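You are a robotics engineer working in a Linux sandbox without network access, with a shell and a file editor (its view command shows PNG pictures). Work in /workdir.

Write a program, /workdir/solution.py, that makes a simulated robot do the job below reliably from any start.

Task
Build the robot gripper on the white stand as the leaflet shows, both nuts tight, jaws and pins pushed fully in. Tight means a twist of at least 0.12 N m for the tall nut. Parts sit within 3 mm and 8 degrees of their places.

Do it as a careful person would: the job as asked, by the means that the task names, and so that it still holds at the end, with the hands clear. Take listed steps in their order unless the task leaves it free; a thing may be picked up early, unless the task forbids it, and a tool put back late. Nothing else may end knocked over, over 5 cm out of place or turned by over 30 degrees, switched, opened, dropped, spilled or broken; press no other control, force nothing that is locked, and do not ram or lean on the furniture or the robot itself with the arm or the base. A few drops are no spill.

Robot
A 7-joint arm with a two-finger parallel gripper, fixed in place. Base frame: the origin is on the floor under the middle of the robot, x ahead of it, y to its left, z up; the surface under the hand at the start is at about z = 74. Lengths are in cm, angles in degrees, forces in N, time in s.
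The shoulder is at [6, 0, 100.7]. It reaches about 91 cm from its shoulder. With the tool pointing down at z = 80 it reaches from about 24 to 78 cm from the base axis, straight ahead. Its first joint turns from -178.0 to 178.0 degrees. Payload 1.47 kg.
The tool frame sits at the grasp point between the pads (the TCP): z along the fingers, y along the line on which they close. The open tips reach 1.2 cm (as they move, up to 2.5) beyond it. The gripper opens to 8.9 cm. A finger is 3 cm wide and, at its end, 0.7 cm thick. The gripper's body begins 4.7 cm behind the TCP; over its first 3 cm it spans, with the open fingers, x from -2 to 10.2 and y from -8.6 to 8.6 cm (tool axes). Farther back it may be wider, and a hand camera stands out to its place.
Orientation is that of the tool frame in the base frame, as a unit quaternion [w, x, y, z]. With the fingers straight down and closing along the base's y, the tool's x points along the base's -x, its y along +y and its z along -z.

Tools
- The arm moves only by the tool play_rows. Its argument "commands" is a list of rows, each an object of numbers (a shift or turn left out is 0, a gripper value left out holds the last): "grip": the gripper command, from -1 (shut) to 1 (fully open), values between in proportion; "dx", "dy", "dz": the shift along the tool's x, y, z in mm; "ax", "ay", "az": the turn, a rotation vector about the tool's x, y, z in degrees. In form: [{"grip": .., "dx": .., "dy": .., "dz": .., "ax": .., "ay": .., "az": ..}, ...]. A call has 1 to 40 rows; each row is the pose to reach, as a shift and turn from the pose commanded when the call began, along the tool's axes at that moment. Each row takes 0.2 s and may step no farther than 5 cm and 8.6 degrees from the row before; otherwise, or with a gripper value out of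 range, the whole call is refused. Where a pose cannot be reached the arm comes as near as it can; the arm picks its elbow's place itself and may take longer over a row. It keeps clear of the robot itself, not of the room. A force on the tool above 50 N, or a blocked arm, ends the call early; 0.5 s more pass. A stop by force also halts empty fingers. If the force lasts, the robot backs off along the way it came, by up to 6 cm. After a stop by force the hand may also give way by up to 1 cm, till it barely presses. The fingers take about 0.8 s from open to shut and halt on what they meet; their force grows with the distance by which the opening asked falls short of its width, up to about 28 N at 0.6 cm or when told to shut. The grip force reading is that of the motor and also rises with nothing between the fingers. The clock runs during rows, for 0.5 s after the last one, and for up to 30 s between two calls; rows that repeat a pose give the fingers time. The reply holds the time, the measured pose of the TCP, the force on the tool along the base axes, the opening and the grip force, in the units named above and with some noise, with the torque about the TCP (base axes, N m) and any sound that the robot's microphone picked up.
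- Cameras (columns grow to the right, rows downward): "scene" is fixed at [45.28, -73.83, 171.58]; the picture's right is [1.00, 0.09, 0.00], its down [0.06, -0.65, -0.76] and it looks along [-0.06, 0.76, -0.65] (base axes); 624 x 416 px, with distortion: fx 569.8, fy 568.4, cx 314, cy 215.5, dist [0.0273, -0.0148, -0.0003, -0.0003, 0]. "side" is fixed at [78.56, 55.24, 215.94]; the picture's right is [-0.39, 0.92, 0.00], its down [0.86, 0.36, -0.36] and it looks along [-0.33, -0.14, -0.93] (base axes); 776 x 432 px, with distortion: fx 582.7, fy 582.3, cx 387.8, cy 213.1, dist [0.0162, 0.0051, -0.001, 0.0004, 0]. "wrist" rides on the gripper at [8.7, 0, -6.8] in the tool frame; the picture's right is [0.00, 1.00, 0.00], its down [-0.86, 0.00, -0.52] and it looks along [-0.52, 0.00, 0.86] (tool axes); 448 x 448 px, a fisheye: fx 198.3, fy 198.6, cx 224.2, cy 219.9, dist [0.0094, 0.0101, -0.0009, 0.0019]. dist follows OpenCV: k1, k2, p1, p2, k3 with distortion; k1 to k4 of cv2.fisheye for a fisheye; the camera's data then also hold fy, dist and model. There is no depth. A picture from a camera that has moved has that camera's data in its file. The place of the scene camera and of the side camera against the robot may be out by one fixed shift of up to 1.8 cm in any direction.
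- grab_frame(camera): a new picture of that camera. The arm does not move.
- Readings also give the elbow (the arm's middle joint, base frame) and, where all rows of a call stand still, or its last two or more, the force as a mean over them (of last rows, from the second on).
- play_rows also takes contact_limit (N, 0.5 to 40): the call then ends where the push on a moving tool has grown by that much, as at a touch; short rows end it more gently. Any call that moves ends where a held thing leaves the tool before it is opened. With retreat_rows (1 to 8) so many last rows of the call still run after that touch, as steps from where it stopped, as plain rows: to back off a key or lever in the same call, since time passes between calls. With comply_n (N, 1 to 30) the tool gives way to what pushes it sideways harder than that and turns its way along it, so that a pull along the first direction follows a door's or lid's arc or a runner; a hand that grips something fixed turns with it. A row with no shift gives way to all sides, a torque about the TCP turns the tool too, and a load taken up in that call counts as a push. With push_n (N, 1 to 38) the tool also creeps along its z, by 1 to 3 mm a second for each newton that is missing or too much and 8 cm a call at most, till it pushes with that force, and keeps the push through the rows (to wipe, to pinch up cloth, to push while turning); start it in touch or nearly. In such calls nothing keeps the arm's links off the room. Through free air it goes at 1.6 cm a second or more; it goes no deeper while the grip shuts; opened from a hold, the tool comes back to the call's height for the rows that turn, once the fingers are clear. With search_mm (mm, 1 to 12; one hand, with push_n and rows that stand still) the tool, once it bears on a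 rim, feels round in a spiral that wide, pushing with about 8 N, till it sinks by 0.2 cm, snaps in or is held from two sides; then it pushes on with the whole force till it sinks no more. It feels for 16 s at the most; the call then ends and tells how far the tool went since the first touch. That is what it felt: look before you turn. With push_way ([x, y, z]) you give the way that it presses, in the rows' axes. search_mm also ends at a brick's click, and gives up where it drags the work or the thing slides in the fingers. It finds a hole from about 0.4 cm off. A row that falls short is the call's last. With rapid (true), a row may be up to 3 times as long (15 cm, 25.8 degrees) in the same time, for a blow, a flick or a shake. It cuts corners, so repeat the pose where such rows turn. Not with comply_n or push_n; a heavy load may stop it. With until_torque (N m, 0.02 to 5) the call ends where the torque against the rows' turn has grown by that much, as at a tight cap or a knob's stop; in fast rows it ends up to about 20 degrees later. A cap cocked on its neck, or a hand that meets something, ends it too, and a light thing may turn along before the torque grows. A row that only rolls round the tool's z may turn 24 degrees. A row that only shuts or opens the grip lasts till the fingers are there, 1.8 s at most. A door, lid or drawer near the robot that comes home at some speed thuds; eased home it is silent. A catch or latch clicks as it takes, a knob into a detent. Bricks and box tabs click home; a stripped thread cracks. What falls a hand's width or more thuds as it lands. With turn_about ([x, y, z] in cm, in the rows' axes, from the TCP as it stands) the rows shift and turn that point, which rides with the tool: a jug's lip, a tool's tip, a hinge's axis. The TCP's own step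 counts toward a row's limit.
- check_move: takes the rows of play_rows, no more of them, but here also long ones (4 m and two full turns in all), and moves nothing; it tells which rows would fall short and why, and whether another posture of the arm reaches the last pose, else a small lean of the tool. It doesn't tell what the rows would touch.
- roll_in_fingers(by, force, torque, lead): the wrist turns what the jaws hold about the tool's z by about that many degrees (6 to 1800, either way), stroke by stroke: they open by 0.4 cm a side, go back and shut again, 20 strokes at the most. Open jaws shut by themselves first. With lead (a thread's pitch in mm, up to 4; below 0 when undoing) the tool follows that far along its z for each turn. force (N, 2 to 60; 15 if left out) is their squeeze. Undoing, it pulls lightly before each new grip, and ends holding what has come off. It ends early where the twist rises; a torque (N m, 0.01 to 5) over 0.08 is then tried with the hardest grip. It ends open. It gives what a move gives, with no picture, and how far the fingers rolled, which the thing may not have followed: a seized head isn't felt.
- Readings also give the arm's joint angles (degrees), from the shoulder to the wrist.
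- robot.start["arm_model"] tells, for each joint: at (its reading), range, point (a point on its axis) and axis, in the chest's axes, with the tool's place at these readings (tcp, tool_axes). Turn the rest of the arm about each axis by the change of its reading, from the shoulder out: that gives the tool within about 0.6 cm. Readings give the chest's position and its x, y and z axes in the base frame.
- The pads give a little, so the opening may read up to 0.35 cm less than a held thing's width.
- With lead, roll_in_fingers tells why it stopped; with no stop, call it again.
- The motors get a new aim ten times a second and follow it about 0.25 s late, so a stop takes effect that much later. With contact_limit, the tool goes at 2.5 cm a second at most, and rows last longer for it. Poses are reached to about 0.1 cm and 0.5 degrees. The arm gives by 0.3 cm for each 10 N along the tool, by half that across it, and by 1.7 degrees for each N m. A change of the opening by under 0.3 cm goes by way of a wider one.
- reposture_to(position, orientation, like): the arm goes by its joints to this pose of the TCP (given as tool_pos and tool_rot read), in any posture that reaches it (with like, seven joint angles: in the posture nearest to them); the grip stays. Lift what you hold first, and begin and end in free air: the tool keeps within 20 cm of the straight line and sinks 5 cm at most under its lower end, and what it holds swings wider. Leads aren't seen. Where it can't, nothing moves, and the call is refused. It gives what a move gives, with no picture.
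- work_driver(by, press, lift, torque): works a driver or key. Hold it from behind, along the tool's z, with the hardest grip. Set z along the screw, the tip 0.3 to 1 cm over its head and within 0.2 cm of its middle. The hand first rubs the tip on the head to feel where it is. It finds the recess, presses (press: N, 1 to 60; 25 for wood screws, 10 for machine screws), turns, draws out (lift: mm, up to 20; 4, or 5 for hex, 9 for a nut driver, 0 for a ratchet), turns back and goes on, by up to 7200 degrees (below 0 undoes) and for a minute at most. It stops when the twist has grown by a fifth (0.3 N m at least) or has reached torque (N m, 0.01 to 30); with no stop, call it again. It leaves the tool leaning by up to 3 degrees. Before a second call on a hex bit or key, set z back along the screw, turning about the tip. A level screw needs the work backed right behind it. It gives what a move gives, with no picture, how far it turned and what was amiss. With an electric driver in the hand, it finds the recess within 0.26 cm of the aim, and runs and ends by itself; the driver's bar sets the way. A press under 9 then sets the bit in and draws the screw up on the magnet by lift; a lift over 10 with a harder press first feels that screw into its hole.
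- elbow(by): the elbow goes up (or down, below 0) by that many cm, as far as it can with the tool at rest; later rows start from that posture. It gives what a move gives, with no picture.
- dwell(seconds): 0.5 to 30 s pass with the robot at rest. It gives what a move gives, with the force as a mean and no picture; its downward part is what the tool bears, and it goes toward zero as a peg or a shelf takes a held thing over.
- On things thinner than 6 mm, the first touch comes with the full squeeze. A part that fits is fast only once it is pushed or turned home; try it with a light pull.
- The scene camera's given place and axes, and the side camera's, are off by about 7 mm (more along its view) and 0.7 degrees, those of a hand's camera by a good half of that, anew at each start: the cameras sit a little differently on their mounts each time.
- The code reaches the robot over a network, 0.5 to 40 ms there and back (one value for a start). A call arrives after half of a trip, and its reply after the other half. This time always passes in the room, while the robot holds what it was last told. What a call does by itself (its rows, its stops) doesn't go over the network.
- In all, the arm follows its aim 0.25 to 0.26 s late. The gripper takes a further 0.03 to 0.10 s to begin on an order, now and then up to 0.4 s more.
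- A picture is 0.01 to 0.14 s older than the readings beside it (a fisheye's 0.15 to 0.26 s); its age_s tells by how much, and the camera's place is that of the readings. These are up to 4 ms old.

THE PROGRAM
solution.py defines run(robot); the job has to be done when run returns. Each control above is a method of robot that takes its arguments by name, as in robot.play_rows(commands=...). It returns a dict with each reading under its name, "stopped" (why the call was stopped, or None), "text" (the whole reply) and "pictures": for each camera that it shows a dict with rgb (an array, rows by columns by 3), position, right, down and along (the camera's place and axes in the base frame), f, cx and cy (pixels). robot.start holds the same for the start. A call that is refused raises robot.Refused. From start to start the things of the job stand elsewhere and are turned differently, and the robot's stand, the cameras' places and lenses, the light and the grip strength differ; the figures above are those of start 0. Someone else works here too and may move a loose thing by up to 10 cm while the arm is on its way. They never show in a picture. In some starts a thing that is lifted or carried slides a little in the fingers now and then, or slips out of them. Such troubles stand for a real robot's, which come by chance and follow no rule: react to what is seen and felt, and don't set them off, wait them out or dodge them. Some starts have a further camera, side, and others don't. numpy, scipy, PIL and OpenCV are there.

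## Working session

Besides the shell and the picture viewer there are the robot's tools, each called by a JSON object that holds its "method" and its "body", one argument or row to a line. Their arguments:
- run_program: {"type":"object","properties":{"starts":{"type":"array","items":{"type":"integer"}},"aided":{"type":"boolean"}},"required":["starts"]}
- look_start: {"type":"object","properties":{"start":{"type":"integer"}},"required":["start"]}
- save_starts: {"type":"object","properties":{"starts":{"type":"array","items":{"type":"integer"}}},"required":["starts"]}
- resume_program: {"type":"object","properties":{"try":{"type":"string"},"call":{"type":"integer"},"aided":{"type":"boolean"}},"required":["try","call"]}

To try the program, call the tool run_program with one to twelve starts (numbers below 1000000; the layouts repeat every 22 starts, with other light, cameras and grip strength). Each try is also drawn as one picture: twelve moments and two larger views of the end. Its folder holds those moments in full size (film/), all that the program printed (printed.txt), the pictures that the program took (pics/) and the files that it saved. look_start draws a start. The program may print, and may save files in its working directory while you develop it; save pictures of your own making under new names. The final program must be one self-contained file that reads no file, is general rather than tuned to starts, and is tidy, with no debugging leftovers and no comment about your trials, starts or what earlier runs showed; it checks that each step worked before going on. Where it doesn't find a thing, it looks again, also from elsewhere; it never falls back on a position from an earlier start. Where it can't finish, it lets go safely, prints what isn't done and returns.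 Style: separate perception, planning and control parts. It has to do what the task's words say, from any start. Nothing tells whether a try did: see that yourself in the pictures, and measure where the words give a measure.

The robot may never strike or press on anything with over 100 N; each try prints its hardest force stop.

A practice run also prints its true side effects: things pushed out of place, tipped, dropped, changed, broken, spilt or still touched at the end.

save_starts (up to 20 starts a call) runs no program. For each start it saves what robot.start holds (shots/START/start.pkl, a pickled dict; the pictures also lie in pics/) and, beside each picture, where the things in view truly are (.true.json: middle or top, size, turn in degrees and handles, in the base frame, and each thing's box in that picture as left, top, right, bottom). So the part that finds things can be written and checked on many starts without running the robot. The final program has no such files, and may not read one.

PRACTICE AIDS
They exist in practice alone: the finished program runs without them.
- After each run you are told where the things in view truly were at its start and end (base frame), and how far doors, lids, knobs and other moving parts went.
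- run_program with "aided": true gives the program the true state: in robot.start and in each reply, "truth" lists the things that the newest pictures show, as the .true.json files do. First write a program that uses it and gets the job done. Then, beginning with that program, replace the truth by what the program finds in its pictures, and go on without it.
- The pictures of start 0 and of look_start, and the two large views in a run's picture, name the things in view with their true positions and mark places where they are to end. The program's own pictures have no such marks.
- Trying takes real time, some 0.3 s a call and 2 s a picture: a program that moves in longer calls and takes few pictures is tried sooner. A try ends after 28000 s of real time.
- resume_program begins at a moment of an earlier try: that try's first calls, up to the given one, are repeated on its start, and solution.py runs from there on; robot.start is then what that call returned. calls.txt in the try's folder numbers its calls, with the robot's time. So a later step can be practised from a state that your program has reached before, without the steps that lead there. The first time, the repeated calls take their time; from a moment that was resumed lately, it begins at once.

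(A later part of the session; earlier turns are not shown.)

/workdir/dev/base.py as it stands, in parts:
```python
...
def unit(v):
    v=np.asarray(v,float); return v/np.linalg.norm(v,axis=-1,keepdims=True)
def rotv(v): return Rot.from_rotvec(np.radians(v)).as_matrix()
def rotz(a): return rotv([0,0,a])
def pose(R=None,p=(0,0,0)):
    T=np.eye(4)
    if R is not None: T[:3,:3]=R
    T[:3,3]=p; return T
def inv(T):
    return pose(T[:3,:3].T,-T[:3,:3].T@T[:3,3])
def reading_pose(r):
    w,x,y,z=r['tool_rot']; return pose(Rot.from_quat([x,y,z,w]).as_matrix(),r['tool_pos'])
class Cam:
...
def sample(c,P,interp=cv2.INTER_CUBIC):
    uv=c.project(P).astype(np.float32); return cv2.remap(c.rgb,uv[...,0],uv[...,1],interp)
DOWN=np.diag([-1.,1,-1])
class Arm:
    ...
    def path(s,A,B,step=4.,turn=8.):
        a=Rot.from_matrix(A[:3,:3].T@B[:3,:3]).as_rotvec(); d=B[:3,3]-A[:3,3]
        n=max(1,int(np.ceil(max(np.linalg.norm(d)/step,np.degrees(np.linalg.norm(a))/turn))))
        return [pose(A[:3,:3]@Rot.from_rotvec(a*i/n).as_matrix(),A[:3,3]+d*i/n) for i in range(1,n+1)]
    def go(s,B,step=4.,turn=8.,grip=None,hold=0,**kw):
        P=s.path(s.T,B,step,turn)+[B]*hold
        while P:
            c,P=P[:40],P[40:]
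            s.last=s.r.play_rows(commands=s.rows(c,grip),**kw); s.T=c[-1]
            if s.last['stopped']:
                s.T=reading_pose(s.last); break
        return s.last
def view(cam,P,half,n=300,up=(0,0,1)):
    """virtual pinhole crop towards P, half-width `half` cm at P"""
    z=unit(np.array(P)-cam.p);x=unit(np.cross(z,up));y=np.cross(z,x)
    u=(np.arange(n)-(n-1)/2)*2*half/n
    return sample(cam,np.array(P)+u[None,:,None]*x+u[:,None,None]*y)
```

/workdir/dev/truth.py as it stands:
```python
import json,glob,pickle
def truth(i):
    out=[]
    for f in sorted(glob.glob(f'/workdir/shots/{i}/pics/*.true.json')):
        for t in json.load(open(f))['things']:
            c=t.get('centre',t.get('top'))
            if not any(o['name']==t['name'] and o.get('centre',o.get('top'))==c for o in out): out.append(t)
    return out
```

View /workdir/pics/pA.png

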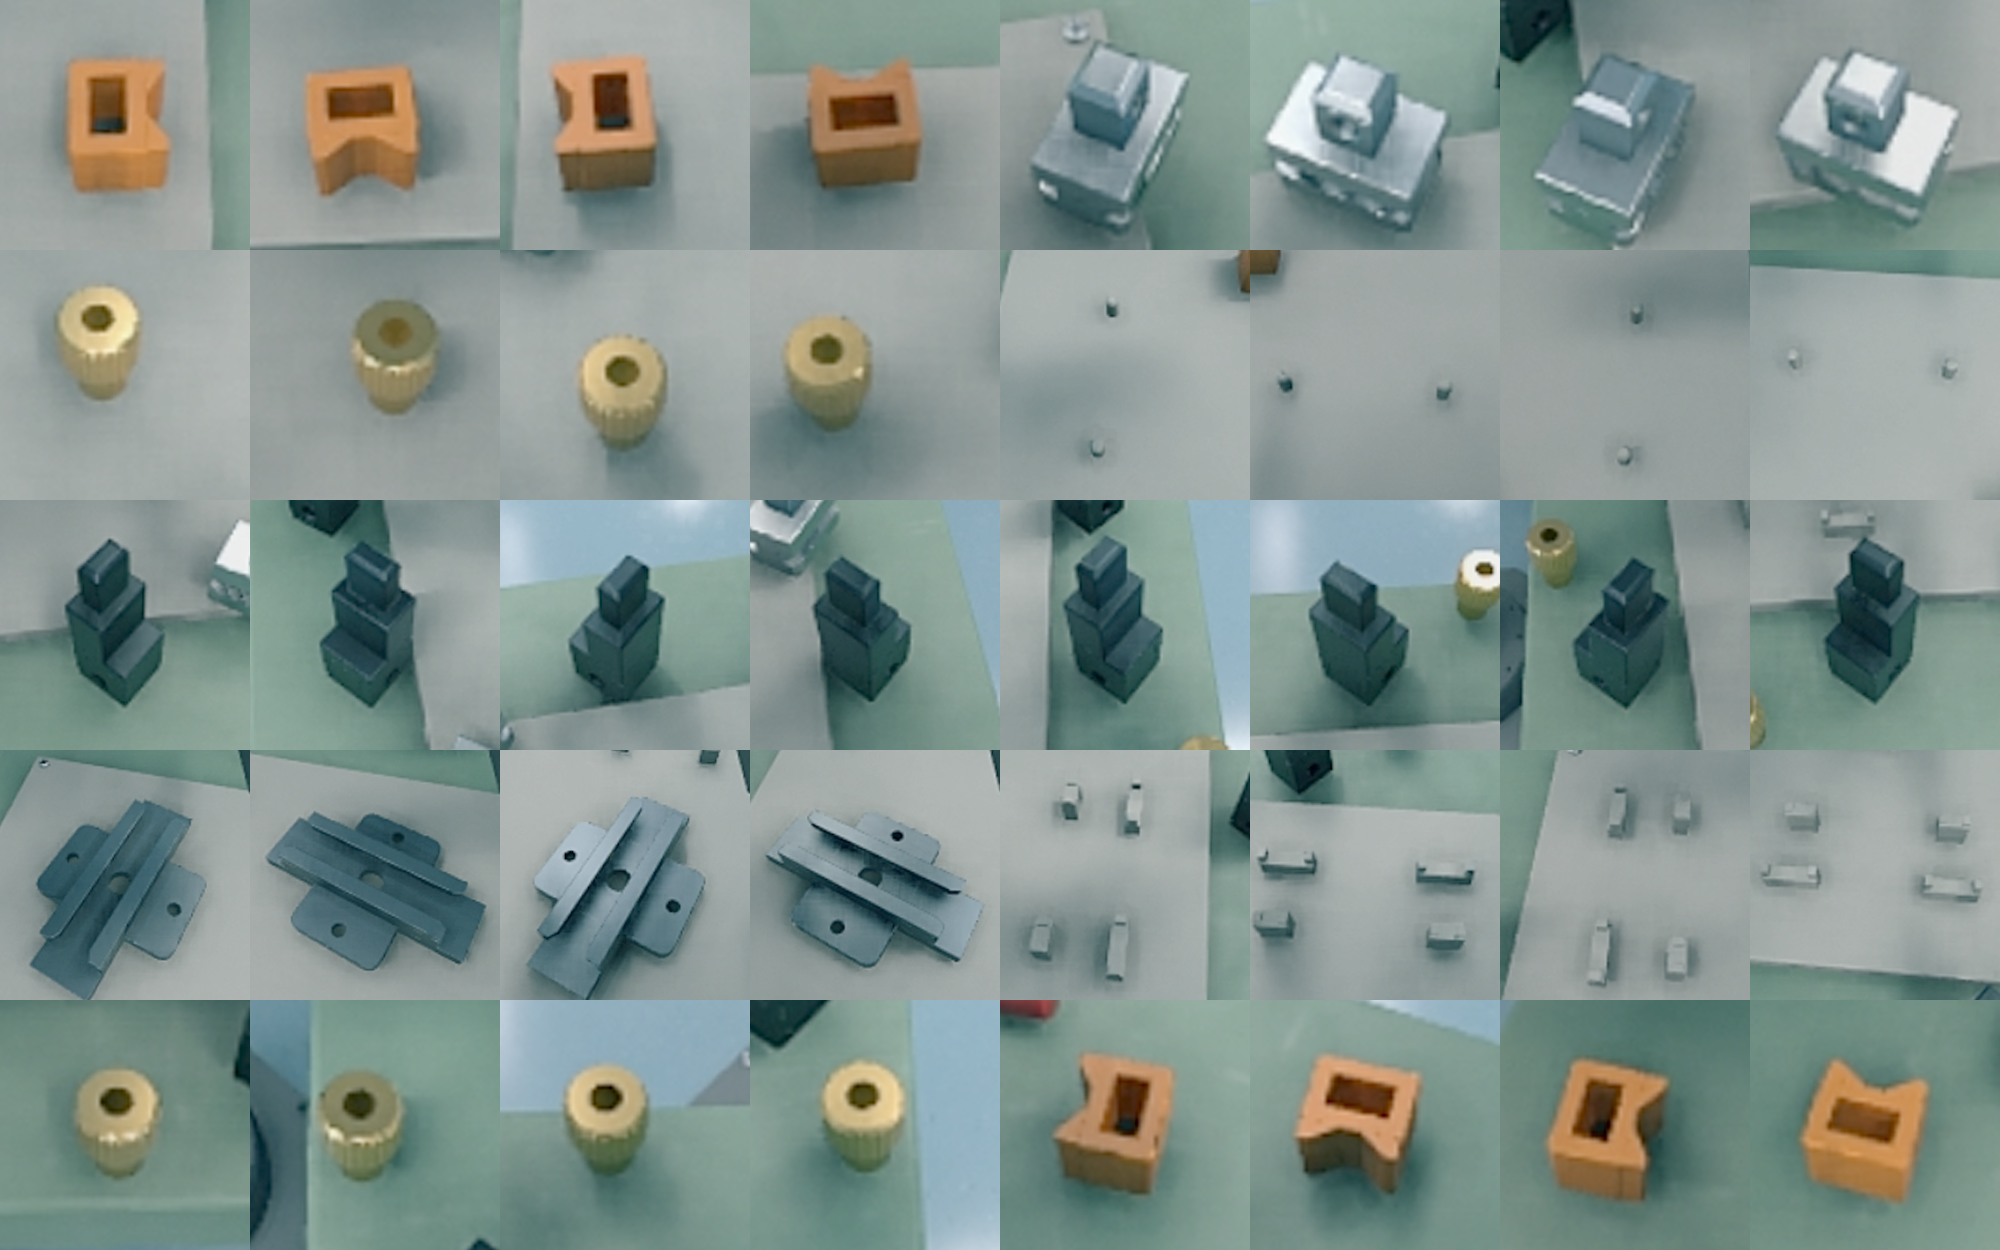

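View /workdir/pics/pB.png

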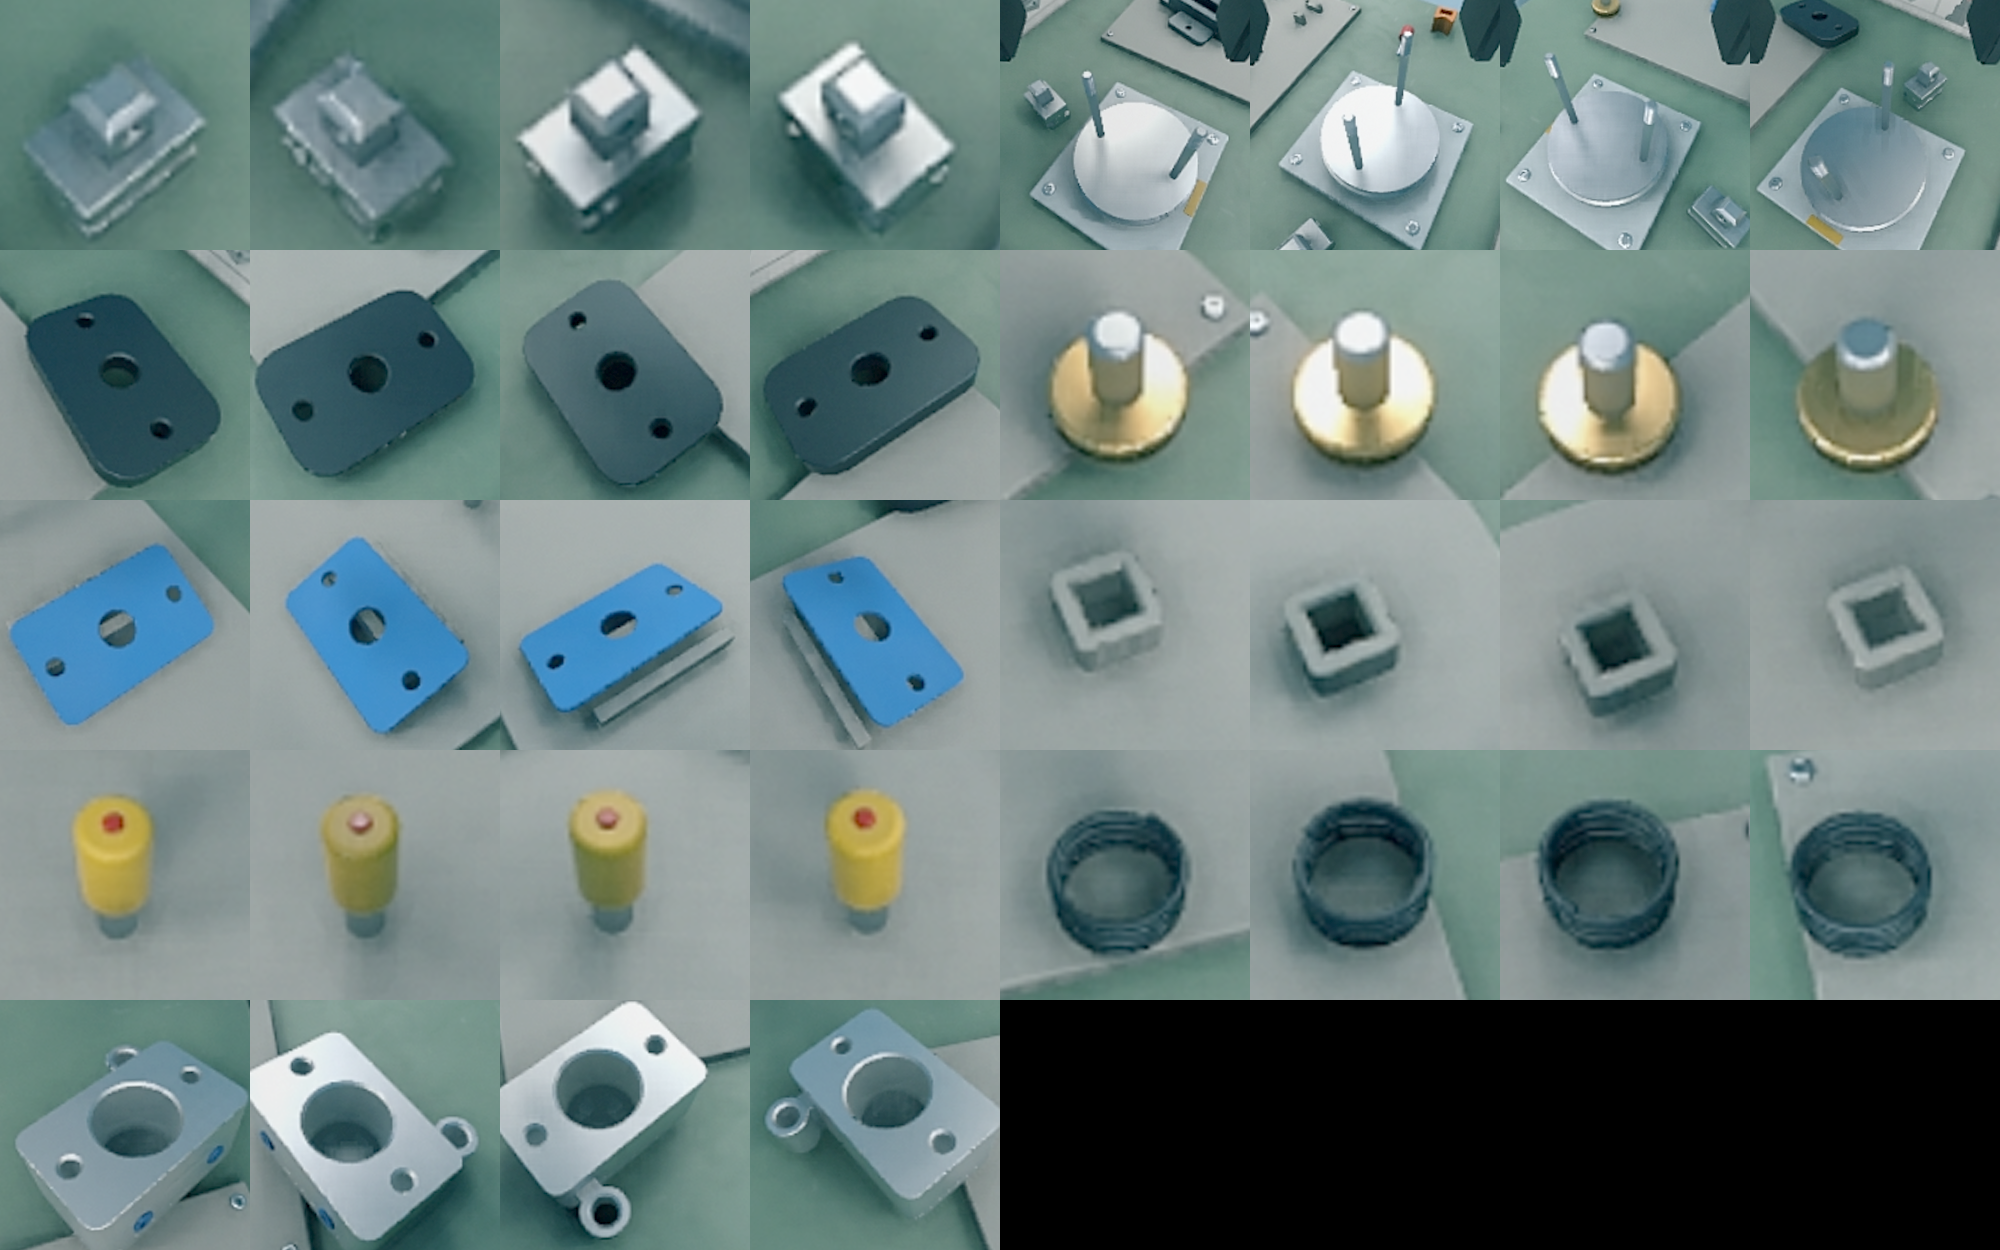

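```bash
cd /workdir; python3 - <<'E'
import sys;sys.path.insert(0,'dev')
from base import *
import pickle
np.set_printoptions(precision=3,suppress=True,linewidth=200)
out=pickle.load(open('data/parts.pkl','rb'))
for i,(name,c,r,g) in enumerate(out):
    if i<8 or i>67:
        cam=Cam(g['pictures']['wrist']);Tr=reading_pose(r);T=inv(Tr)@pose(cam.R,cam.p)
        az=np.degrees(np.arctan2(c[1],c[0]));yaws=[az+45,az+135,az+225,az+315]
        if (i//4)%2:yaws=yaws[::-1]
        R=rotz(yaws[i%4])@DOWN;p=c+[0,0,6.5]+R@[-1.5,0,0];p[2]=max(p[2],82.5)
        print(T[:3,3],np.degrees(Rot.from_matrix(T[:3,:3]).as_rotvec()),'cam-nom',cam.p-(Tr@[8.65,0,-6.8,1])[:3],'err',Tr[:3,3]-p,np.degrees(Rot.from_matrix(Tr[:3,:3]@R.T).as_rotvec()))
print(g['pictures']['wrist']['position'],r['tool_pos'],r['tool_rot'],r['joint angles'],r['text'])
E
head -c 1500 runs/004_start19/calls.txt
```

```text
[ 8.642 -0.09  -6.83 ] [-24.374 -24.363  87.659] cam-nom [ 0.005 -0.09   0.03 ] err [ 0.051 -0.317 -0.07 ] [ 0.115 -0.002  0.093]
[ 8.745 -0.001 -6.813] [-24.453 -24.447  87.577] cam-nom [-0.002 -0.095  0.013] err [-0.003  0.031 -0.02 ] [-0.242  0.085 -0.066]
[ 8.662  0.115 -6.825] [-24.379 -24.368  87.656] cam-nom [ 0.008 -0.116  0.025] err [0.089 0.047 0.01 ] [0.004 0.229 0.093]
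[ 8.554 -0.011 -6.808] [-24.341 -24.347  87.512] cam-nom [-0.014 -0.096  0.008] err [0.093 0.029 0.02 ] [ 0.08  -0.082  0.096]
[ 8.557  0.011 -6.84 ] [-24.348 -24.405  87.557] cam-nom [-0.005 -0.093  0.04 ] err [ 0.058 -0.012 -0.1  ] [0.    0.    0.076]
[ 8.657  0.102 -6.794] [-24.396 -24.433  87.617] cam-nom [-0.01  -0.102 -0.006] err [ 0.098 -0.068  0.12 ] [ 0.104 -0.124  0.137]
[ 8.736 -0.054 -6.835] [-24.399 -24.456  87.589] cam-nom [ 0.038 -0.094  0.035] err [-0.018 -0.008 -0.06 ] [ 0.06  -0.249 -0.085]
[ 8.621 -0.075 -6.843] [-24.356 -24.403  87.576] cam-nom [ 0.015 -0.079  0.043] err [-0.018  0.038  0.02 ] [ 0.01   0.114 -0.091]
[ 8.639 -0.081 -6.795] [-24.416 -24.386  87.582] cam-nom [-0.009 -0.081 -0.005] err [-0.064  0.059  0.29 ] [ 0.099 -0.128 -0.222]
[ 8.565  0.004 -6.801] [-24.429 -24.389  87.587] cam-nom [-0.017 -0.083  0.001] err [-0.001 -0.036  0.03 ] [-0.09  -0.07  -0.035]
[ 8.685  0.102 -6.818] [-24.448 -24.405  87.586] cam-nom [ 0.009 -0.108  0.018] err [ 0.014  0.111 -0.07 ] [-0.114  0.014 -0.108]
[ 8.774 -0.042 -6.811] [-24.517 -24.407  87.484] cam-nom [ 0.01  -0.13   0.011] err [0.061 0.116 0.04 ] [ 0.09   0.07  -0.125]
[ 8.75  -0.03  -6.809] [-24.444 -24.377  87.538] cam-nom [ 0.004 -0.104  0.009] err [-0.302  0.099 -0.2  ] [-0.091 -0.07   0.041]
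[ 8.671  0.098 -6.82 ] [-24.417 -24.452  87.581] cam-nom [-0.005 -0.1    0.021] err [-0.009  0.058  0.   ] [-0.128 -0.099  0.039]
[ 8.568  0.037 -6.806] [-24.43  -24.4    87.612] cam-nom [ 0.015 -0.088  0.006] err [ 0.082 -0.069 -0.01 ] [ 0.07  -0.091  0.041]
[ 8.643 -0.123 -6.805] [-24.491 -24.37   87.547] cam-nom [-0.024 -0.121  0.005] err [-0.081  0.002  0.01 ] [-0.099  0.128  0.152]
[45.79 32.49 89.53] [54.17, 30.42, 82.71] [-0.001, 0.127, 0.992, -0.001] [-124.7, -31.0, 153.4, 102.3, 17.3, 50.8, -144.5] clock: 282.6
tool_pos: [54.17, 30.42, 82.71]
tool_rot: [-0.001, 0.127, 0.992, -0.001]
ft_force: [-0.1, 0.0, 0.3]
torque: [0.01, 0.0, -0.02]
finger_gap: 8.87
grip_force: 0.1
joint angles: [-124.7, -31.0, 153.4, 102.3, 17.3, 50.8, -144.5]
elbow: [18.69, 14.42, 123.39]
joints allow a turn about the tool's z of: [340.0, -40.0]
chest position: [0.01, 0.01, 100.69]
chest axes: [[1.0, 0.0, 0.0], [0.0, 1.0, 0.0], [0.0, 0.0, 1.0]]
1 3.2 s reposture_to
2 4.5 s play_rows
3 4.5 s grab_frame
4 5.8 s play_rows
5 5.8 s grab_frame
6 7.7 s play_rows
7 7.7 s grab_frame
8 8.9 s play_rows
9 8.9 s grab_frame
10 10.2 s play_rows
11 10.2 s grab_frame
12 11.9 s play_rows
13 11.9 s grab_frame
14 13.2 s play_rows
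15 13.2 s grab_frame
16 14.5 s play_rows
17 14.5 s grab_frame
18 16.4 s play_rows
19 16.4 s grab_frame
20 17.5 s play_rows
21 17.5 s grab_frame
22 19.1 s play_rows
23 19.1 s grab_frame
24 20.9 s play_rows
25 21.0 s grab_frame
26 22.1 s play_rows
27 22.1 s grab_frame
28 23.2 s play_rows
29 23.2 s grab_frame
30 24.3 s play_rows
31 24.4 s grab_frame
32 26.6 s play_rows
33 32.2 s reposture_to
34 34.7 s reposture_to
35 36.2 s play_rows
36 36.9 s play_rows
37 38.1 s play_rows
38 38.1 s grab_frame
39 41.3 s play_rows
40 41.3 s grab_frame
41 44.4 s play_rows
42 44.4 s grab_frame
43 47.5 s play_rows
44 47.5 s grab_frame
45 48.6 s play_rows
46 50.7 s play_rows
47 51.9 s play_rows
48 51.9 s grab_frame
49 55.8 s play_rows
50 55.8 s grab_frame
51 58.9 s play_rows
52 58.9 s grab_frame
53 62.1 s play_rows
54 62.1 s grab_frame
55 63.0 s play_rows
56 63.9 s play_rows
57 65.0 s play_rows
58 65.0 s grab_frame
59 68.1 s play_rows
60 68.2 s grab_frame
61 71.3 s play_rows
62 71.3 s grab_frame
63 74.4 s play_rows
64 74.4 s grab_frame
65 75.3 s play_rows
66 76.7 s play_rows
67 77.9 s play_rows
68 77.9 s grab_frame
69 81.0 s play_rows
70 81.0 s grab_frame
71 84.1 s play_rows
72 84.1 s grab_frame
73 87.3 s play_rows
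74 87.3 s grab_fram
```

```bash
cd /workdir; cat >> dev/base.py <<'E'
class Kin:
    def __init__(s,start):
        m=start['arm_model'];o=np.array(start['chest position'])
        s.q0=np.radians(m['at']);s.lim=np.radians(m['range']);s.pt=np.array(m['point'])+o;s.ax=unit(m['axis'])
        s.T0=pose(np.array(m['tool_axes']).T,np.array(m['tcp'])+o)
    def fk(s,q):
        n=len(q);R=np.tile(np.eye(3),(n,1,1));p=np.zeros((n,3));P=[];A=[]
        for i in range(7):
            P.append(R@s.pt[i]+p);A.append(R@s.ax[i])
            Ri=Rot.from_rotvec(np.outer(q[:,i]-s.q0[i],s.ax[i])).as_matrix()
            R=R@Ri;p=P[-1]-R@s.pt[i]
        return R@s.T0[:3,:3],R@s.T0[:3,3]+p,np.stack(P,1),np.stack(A,1)
    def ik(s,T):
        az=np.degrees(np.arctan2(T[1,3],T[0,3]))
        q=np.radians([[az,20,0,90,j5,j6,j7] for j5,j6 in((0,70),(60,70),(-60,70),(0,-20)) for j7 in(-120,0,120)])
        W=np.array([1,1,.05,1,1,1,1.])
        for it in range(50):
            R,p,P,A=s.fk(q)
            e=np.hstack([(T[:3,3]-p)/30,Rot.from_matrix(T[:3,:3]@R.transpose(0,2,1)).as_rotvec()])
            J=np.concatenate([np.cross(A,p[:,None]-P)/30,A],2).transpose(0,2,1)
            dq=((J*W).transpose(0,2,1)@np.linalg.solve((J*W)@J.transpose(0,2,1)+2e-3*np.eye(6),e[...,None]))[...,0]
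            q=np.clip(q+dq/np.maximum(1,np.abs(dq).max(1,keepdims=True)/.4),s.lim[:,0]+.08,s.lim[:,1]-.08)
        cost=np.abs(q[:,2])*2+np.abs(q[:,4])+.3*np.abs(q[:,6])+1e3*(np.linalg.norm(e,axis=1)>3e-3)
        i=cost.argmin()
        return np.degrees(q[i]) if cost[i]<1e3 else None
def repost(A,K,T):
    q=K.ik(T)
    if q is None: return False
    x=Rot.from_matrix(T[:3,:3]).as_quat()
    try: A.last=A.r.reposture_to(position=T[:3,3].tolist(),orientation=[x[3],*x[:3]],like=q.tolist())
    except A.r.Refused as e:
        print('refused',str(e)[:200]);return False
    A.T=T.copy();return True
def up(T,h): 
    T=T.copy();T[2,3]+=h;return T
E
cat > solution.py <<'E'
import sys;sys.path.insert(0,'/workdir/dev')
from base import *
import pickle,os,time
np.set_printoptions(precision=2,suppress=True,linewidth=200)
def run(robot):
    print('t0',time.time()%10000)
    A=Arm(robot);K=Kin(robot.start);st=int(os.getcwd().split('start')[-1])
    tr=robot.start['truth'];out=[]
    if st==6:
        items=[t for t in tr if t['name']=='finger pad' and t['tilt']==90]+[t for t in tr if t['name'] in('gripper housing','jaw guide')]
    else:
        items=[t for t in tr if t['name'] in('gripper finger','piston sensor','locking pin','base jaw','gripper piston','tall nut')]
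    for t in items:
        c=np.array(t['centre'])
        for k in range(4 if t['name'] not in ('gripper piston','tall nut') else 2):
            yaw=t['yaw']+90*k
            tilt=25
            R=rotz(yaw)@DOWN@rotv([0,-tilt,0])
            d=rotz(yaw)@[-1,0,0]
            big=3*(t['size'][1]>7)
            cam=c+d*(9.5+big);cam[2]=max(t['foot_top_z'][1]+8,86)
            T=pose(R,cam-R@[8.65,0,-6.8])
            if K.ik(T) is None or not repost(A,K,up(T,12)): continue
            r=A.go(T,step=2,hold=2,contact_limit=4)
            if r['stopped']:print(t['name'],k,r['stopped'][:80])
            out.append((t,r,robot.grab_frame(camera='wrist')))
            A.go(up(T,12))
    if st==6:
        T=pose(DOWN,[35,-20,95]);repost(A,K,T)
        def err(): 
            M=reading_pose(A.last);return np.r_[(M[:3,3]-A.T[:3,3])*10,np.degrees(Rot.from_matrix(M[:3,:3]@A.T[:3,:3].T).as_rotvec())]
        print(err())
        for d in ([0,0,0],[0,0,-5],[0,0,0],[0,0,0],[.05,0,0],[.05,0,0],[.05,0,0],[-.05,0,0],[-.05,0,0],[0,.05,0],[0,.05,0],[0,-.05,0],[0,-.05,0],[0,0,-.5],[0,0,-.5],[0,0,-.5],[0,0,-1],[0,0,-1]):
            T=A.T.copy();T[:3,3]+=d;A.go(T);print(d,err(),A.last['clock'])
        for g in (1,.5,0,-.5,-.8,-1):
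            r=A.go(A.T,grip=g,hold=1);print(g,r['finger_gap'],r['grip_force'],r['clock']);out.append(({'name':'grip'},r,robot.grab_frame(camera='wrist')))
        print(r['text'])
    pickle.dump(out,open(f'/workdir/data/side{st}.pkl','wb'))
    print('t1',time.time()%10000)
E
```

```text
(no output)
```

{"method": "run_program", "body": {
  "starts": [6,11],
  "aided": true
}}

```text
start 6: the program ran to its end; ended at 128 s after 71 calls; force stops 0; side effects: none; picture: runs/005_start6/film.png
truly, at the start (base frame, cm): adapter plate middle [57.9, -2.9, 75.3], turned -39.0 degrees; flat gasket middle [61.0, 7.5, 75.8], turned -90.0 degrees; gripper housing middle [57.2, 16.1, 76.6], turned -119.0 degrees; return spring middle [43.0, 15.4, 74.8], turned 165.0 degrees; gripper piston middle [71.8, 16.0, 75.7], turned 121.0 degrees; piston sensor middle [42.7, -21.7, 76.2], turned 11.0 degrees; jaw guide middle [61.0, -35.5, 75.8], turned -90.0 degrees; base jaw middle [66.6, -17.1, 76.0], turned 127.0 degrees; gripper finger middle [48.1, -34.4, 77.9], turned -15.0 degrees; locking pin middle [41.4, -30.7, 74.7], turned -177.0 degrees; finger pad middle [40.2, -48.1, 75.0], turned 172.0 degrees; base jaw middle [41.3, -63.2, 76.0], turned 8.0 degrees; gripper finger middle [58.6, -47.5, 77.9], turned -151.0 degrees; locking pin middle [46.3, -59.8, 74.7], turned 2.0 degrees; finger pad middle [54.3, -41.4, 75.8], turned 7.0 degrees; tall nut middle [53.7, -12.7, 76.3], turned -7.0 degrees
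truly, at the end (base frame, cm): adapter plate middle [57.9, -2.9, 75.3], turned -39.0 degrees; flat gasket middle [61.0, 7.5, 75.8], turned -90.0 degrees; gripper housing middle [57.2, 16.1, 76.6], turned -119.0 degrees; return spring middle [43.0, 15.4, 74.8], turned 165.0 degrees; gripper piston middle [71.8, 16.0, 75.7], turned 121.0 degrees; piston sensor middle [42.7, -21.7, 76.2], turned 11.0 degrees; jaw guide middle [61.0, -35.5, 75.8], turned -90.0 degrees; base jaw middle [66.6, -17.1, 76.0], turned 127.0 degrees; gripper finger middle [48.1, -34.4, 77.9], turned -15.0 degrees; locking pin middle [41.4, -30.7, 74.7], turned -177.0 degrees; finger pad middle [40.2, -48.1, 75.0], turned 172.0 degrees; base jaw middle [41.3, -63.2, 76.0], turned 8.0 degrees; gripper finger middle [58.6, -47.5, 77.9], turned -151.0 degrees; locking pin middle [46.3, -59.8, 74.7], turned 2.0 degrees; finger pad middle [54.3, -41.4, 75.8], turned 7.0 degrees; tall nut middle [53.7, -12.7, 76.3], turned -7.0 degrees
t0 4220.573456525803
[-0.4   0.2   0.2  -0.11 -0.34  0.11]
[0, 0, 0] [-0.1   0.    0.    0.    0.    0.11] 108.1
[0, 0, -5] [-1.    1.3   0.3   0.11  0.    0.11] 109.0
[0, 0, 0] [-1.    1.4   0.6   0.   -0.11  0.11] 109.8
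[0, 0, 0] [-1.    1.4   0.7   0.   -0.11  0.11] 110.5
[0.05, 0, 0] [-0.8   0.4   0.6   0.   -0.11  0.  ] 111.2
[0.05, 0, 0] [ 0.2   0.3   0.9   0.   -0.11  0.11] 112.0
[0.05, 0, 0] [-0.5   0.2   0.8   0.   -0.11  0.11] 112.7
[-0.05, 0, 0] [ 0.    0.2   0.8   0.   -0.11  0.11] 113.4
[-0.05, 0, 0] [-0.5  -0.3   0.6   0.   -0.11  0.  ] 114.1
[0, 0.05, 0] [ 0.5  -0.2  -0.3   0.   -0.11  0.11] 114.9
[0, 0.05, 0] [-0.2   0.5   0.5   0.    0.    0.11] 115.6
[0, -0.05, 0] [-0.2   0.9   0.6   0.   -0.11  0.11] 116.3
[0, -0.05, 0] [ 0.4   0.4   0.6   0.   -0.11  0.11] 117.0
[0, 0, -0.5] [-0.4  -0.3   0.3   0.   -0.11  0.  ] 117.8
[0, 0, -0.5] [ 0.   -0.5  -0.3   0.    0.    0.11] 118.5
[0, 0, -0.5] [ 0.2  -0.5   0.4   0.   -0.11  0.11] 119.2
[0, 0, -1] [-0.4   0.4   1.1   0.    0.    0.11] 120.0
[0, 0, -1] [-0.6  -0.6  -0.6   0.    0.    0.11] 120.7
1 8.9 0.1 121.6
0.5 6.7 0.1 123.0
0 4.48 0.1 124.1
-0.5 2.19 0.1 125.5
-0.8 0.82 0.1 126.6
-1 0.0 22.2 127.8
clock: 127.8
tool_pos: [34.99, -20.06, 86.45]
tool_rot: [0.001, -0.001, 1.0, 0.0]
ft_force: [-0.5, -0.7, -0.5]
mean force: [0.07, -0.17, 0.01]
torque: [0.02, 0.0, 0.0]
finger_gap: 0.0
grip_force: 22.2
joint angles: [-35.8, -13.5, 1.1, 149.5, 0.4, 43.9, 144.9]
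elbow: [4.36, 1.18, 130.34]
joints allow a turn about the tool's z of: [30.0, -360.0]
chest position: [-0.0, 0.01, 100.7]
chest axes: [[1.0, 0.0, 0.0], [0.0, 1.0, 0.0], [0.0, 0.0, 1.0]]
t1 4277.617798089981

start 11: the program ran to its end; ended at 279 s after 108 calls; force stops 0; side effects: none; picture: runs/005_start11/film.png
truly, at the start (base frame, cm): adapter plate middle [62.1, 23.2, 74.5], turned -53.0 degrees; flat gasket middle [50.1, 8.3, 75.4], turned -106.0 degrees; gripper housing middle [46.4, 22.0, 76.6], turned 89.0 degrees; return spring middle [33.1, -4.6, 74.8], turned -146.0 degrees; gripper piston middle [57.1, -16.8, 75.7], turned -107.0 degrees; piston sensor middle [60.8, 7.6, 74.8], turned 86.0 degrees; jaw guide middle [59.0, -58.2, 75.0], turned -98.0 degrees; base jaw middle [61.3, -10.1, 76.0], turned -145.0 degrees; gripper finger middle [62.8, -37.6, 77.1], turned 97.0 degrees; locking pin middle [41.2, 4.4, 75.5], turned -141.0 degrees; finger pad middle [44.9, -22.7, 75.8], turned 31.0 degrees; base jaw middle [51.5, -43.2, 76.8], turned 26.0 degrees; gripper finger middle [33.5, -54.7, 75.0], turned -1.0 degrees; locking pin middle [55.6, -6.5, 74.7], turned 57.0 degrees; finger pad middle [47.5, -54.0, 75.0], turned 169.0 degrees; tall nut middle [29.8, -16.4, 75.3], turned -178.0 degrees
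truly, at the end (base frame, cm): adapter plate middle [62.1, 23.2, 74.5], turned -53.0 degrees; flat gasket middle [50.1, 8.3, 75.4], turned -106.0 degrees; gripper housing middle [46.4, 22.0, 76.6], turned 89.0 degrees; return spring middle [33.1, -4.6, 74.8], turned -146.0 degrees; gripper piston middle [57.1, -16.8, 75.7], turned -107.0 degrees; piston sensor middle [60.8, 7.6, 74.8], turned 86.0 degrees; jaw guide middle [59.0, -58.2, 75.0], turned -98.0 degrees; base jaw middle [61.3, -10.1, 76.0], turned -145.0 degrees; gripper finger middle [62.8, -37.6, 77.1], turned 97.0 degrees; locking pin middle [41.2, 4.4, 75.5], turned -141.0 degrees; finger pad middle [44.9, -22.7, 75.8], turned 31.0 degrees; base jaw middle [51.5, -43.2, 76.8], turned 26.0 degrees; gripper finger middle [33.5, -54.7, 75.0], turned -1.0 degrees; locking pin middle [55.6, -6.5, 74.7], turned 57.0 degrees; finger pad middle [47.5, -54.0, 75.0], turned 169.0 degrees; tall nut middle [29.8, -16.4, 75.3], turned -178.0 degrees
t0 4220.746854305267
t1 4332.081042766571
```

```bash
cd /workdir; python3 - <<'E'
import sys;sys.path.insert(0,'dev')
from base import *
import pickle
out=pickle.load(open('data/side11.pkl','rb'))+pickle.load(open('data/side6.pkl','rb'))
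H={'gripper housing':5.,'jaw guide':6,'gripper finger':3.8,'finger pad':2}
V=[]
for i,(t,r,g) in enumerate(out):
    if t['name']=='grip':continue
    cam=Cam(g['pictures']['wrist']);v=view(cam,t['centre'],H.get(t['name'],2.8),250)
    v=np.ascontiguousarray((255*(v/255.)**.65).astype(np.uint8)[...,::-1])
    cv2.putText(v,str(i),(3,15),0,.5,(0,0,255));V.append(v)
while len(V)%8:V.append(V[0]*0)
cv2.imwrite('pics/pA.png',np.vstack([np.hstack(V[i:i+8]) for i in range(0,len(V),8)]))
E
```

```text
(no output)
```

View /workdir/pics/pA.png

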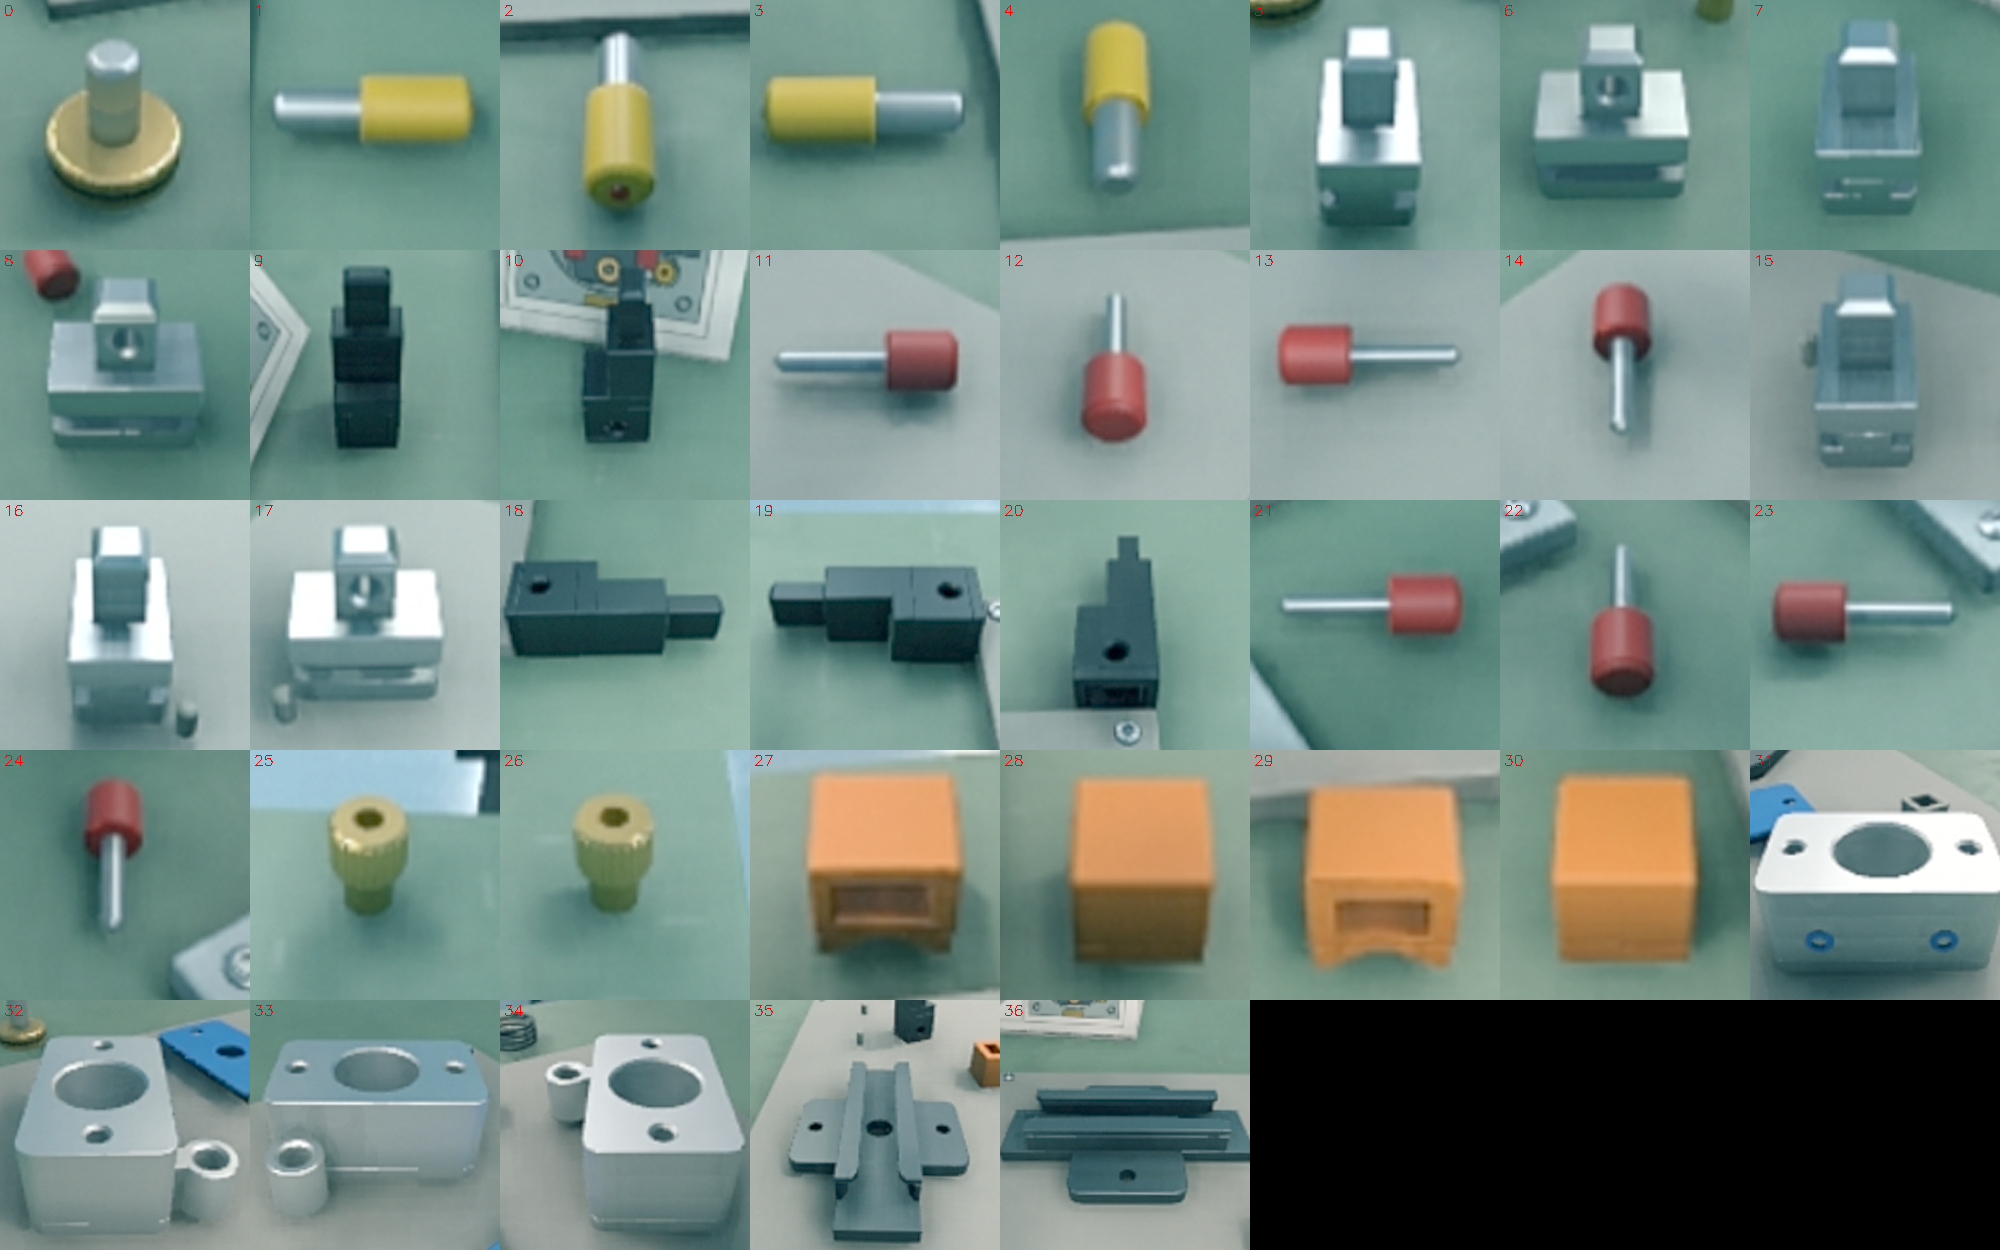

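```bash
cd /workdir
python3 - <<'E'
import sys;sys.path.insert(0,'dev')
from base import *
import pickle
from truth import truth
V=[]
xs=np.arange(-20,110,.4);ys=np.arange(-100,110,.4)
G=np.stack([*np.meshgrid(xs,ys),np.full((len(ys),len(xs)),74.8)],-1)
def tmpl(a):
    u=np.arange(-130,131)*.4;X,Y=np.meshgrid(u,u);P=np.stack([X,Y,X*0],-1)@rotz(a);x,y=P[...,0],P[...,1]
    m=((x>-39.5)&(x<-10.5)&(y>-10.4)&(y<10.4))|((x>10.5)&(x<40)&(y>-14.7)&(y<10.4))|((abs(x)<6.2)&(abs(y)<5.7))
    w=(abs(x)<44)&(y>-18)&(y<15);t=m*1.-m[w].mean();return (t*w).astype(np.float32)
for i in range(22):
    d=pickle.load(open(f'shots/{i}/start.pkl','rb'))
    c=Cam(d['pictures']['side']);o=sample(c,G).astype(np.float32)+1
    L=np.log(o);g=L[...,1]-.5*(L[...,0]+L[...,2]);ev=-np.clip(g,0,.25);ev[o.sum(-1)<5]=-.12
    best=max((cv2.minMaxLoc(cv2.filter2D(ev,-1,tmpl(a),borderType=0))[1::2]+(a,) for a in range(-170,-10,2)))
    best=max((cv2.minMaxLoc(cv2.filter2D(ev,-1,tmpl(a),borderType=0))[1::2]+(a,) for a in best[2]+np.arange(-2,2,.5)))
    p=np.array([xs[best[1][0]],ys[best[1][1]],74.8]);a=best[2]
    u=np.arange(-60,60,.25);v=-np.arange(-32,28,.25);X,Y=np.meshgrid(u,v)
    V.append(sample(c,np.stack([X,Y,X*0],-1)@rotz(a).T+p)[...,::-1])
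    Q=(np.array([t['centre'] for t in truth(i)])-p)@rotz(a);r=np.linalg.norm(np.array([t['centre'][:2] for t in truth(i)])-[6,0],axis=1)
    print(i,p[:2].round(1),a,'shoulder in S',((np.array([6,0,0])-p)@rotz(a))[:2].round(),Q.min(0)[:2].round(),Q.max(0)[:2].round(),r.min().round(),r.max().round())
cv2.imwrite('pics/pA.png',np.vstack([np.hstack(V[i:i+4]) for i in range(0,20,4)]))
E
```

```text
0 [34.4 36.8] -45.0 shoulder in S [  6. -46.] [-40. -14.] [45. 19.] 35.0 75.0
1 [47.2  3.6] -89.5 shoulder in S [  3. -41.] [-32. -16.] [49. 20.] 26.0 71.0
2 [38.  36.4] -45.0 shoulder in S [  3. -48.] [-45. -20.] [44. 16.] 34.0 72.0
3 [41.2 32. ] -45.0 shoulder in S [ -2. -48.] [-38. -15.] [46. 23.] 36.0 79.0
4 [42.4 39.6] -45.0 shoulder in S [  2. -54.] [-34. -18.] [41. 17.] 40.0 77.0
5 [46. 30.] -45.0 shoulder in S [ -7. -49.] [-35. -20.] [49. 13.] 35.0 78.0
6 [ 57.2 -16.4] -89.5 shoulder in S [-17. -51.] [-32. -17.] [47. 15.] 40.0 72.0
7 [36.8 42.4] -45.0 shoulder in S [  8. -52.] [-33. -15.] [50. 24.] 38.0 77.0
8 [53.2 28. ] -45.0 shoulder in S [-14. -53.] [-40. -19.] [40. 11.] 39.0 74.0
9 [52.8 28.4] -45.0 shoulder in S [-13. -53.] [-37. -18.] [45. 11.] 44.0 76.0
10 [47.2 -3.2] -89.5 shoulder in S [ -4. -41.] [-35. -20.] [47. 13.] 24.0 65.0
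11 [ 48.4 -11.6] -90.5 shoulder in S [-11. -42.] [-35. -19.] [47. 15.] 27.0 79.0
12 [44.4 34.4] -45.0 shoulder in S [ -3. -51.] [-40. -17.] [43. 13.] 38.0 78.0
13 [ 5.2 47.2] -172.0 shoulder in S [ 6. 47.] [-44. -13.] [31. 21.] 36.0 64.0
14 [37.6 36.4] -45.0 shoulder in S [  3. -48.] [-33. -19.] [46.  7.] 36.0 68.0
15 [46.4 29.2] -90.5 shoulder in S [ 30. -40.] [-35. -17.] [43. 23.] 25.0 78.0
16 [58.   8.8] -90.5 shoulder in S [  9. -52.] [-33. -18.] [48. 13.] 35.0 77.0
17 [49.2 26.8] -45.0 shoulder in S [-12. -49.] [-44. -21.] [46. 17.] 35.0 78.0
18 [ 49.2 -12.8] -89.5 shoulder in S [-13. -43.] [-39. -20.] [44. 13.] 30.0 68.0
19 [ 48. -12.] -90.5 shoulder in S [-12. -42.] [-43. -20.] [37. 14.] 28.0 68.0
20 [48.  -7.6] -90.5 shoulder in S [ -7. -42.] [-36. -19.] [40. 25.] 28.0 74.0
21 [46.8 28. ] -45.0 shoulder in S [ -9. -49.] [-49. -17.] [34. 15.] 32.0 71.0
```

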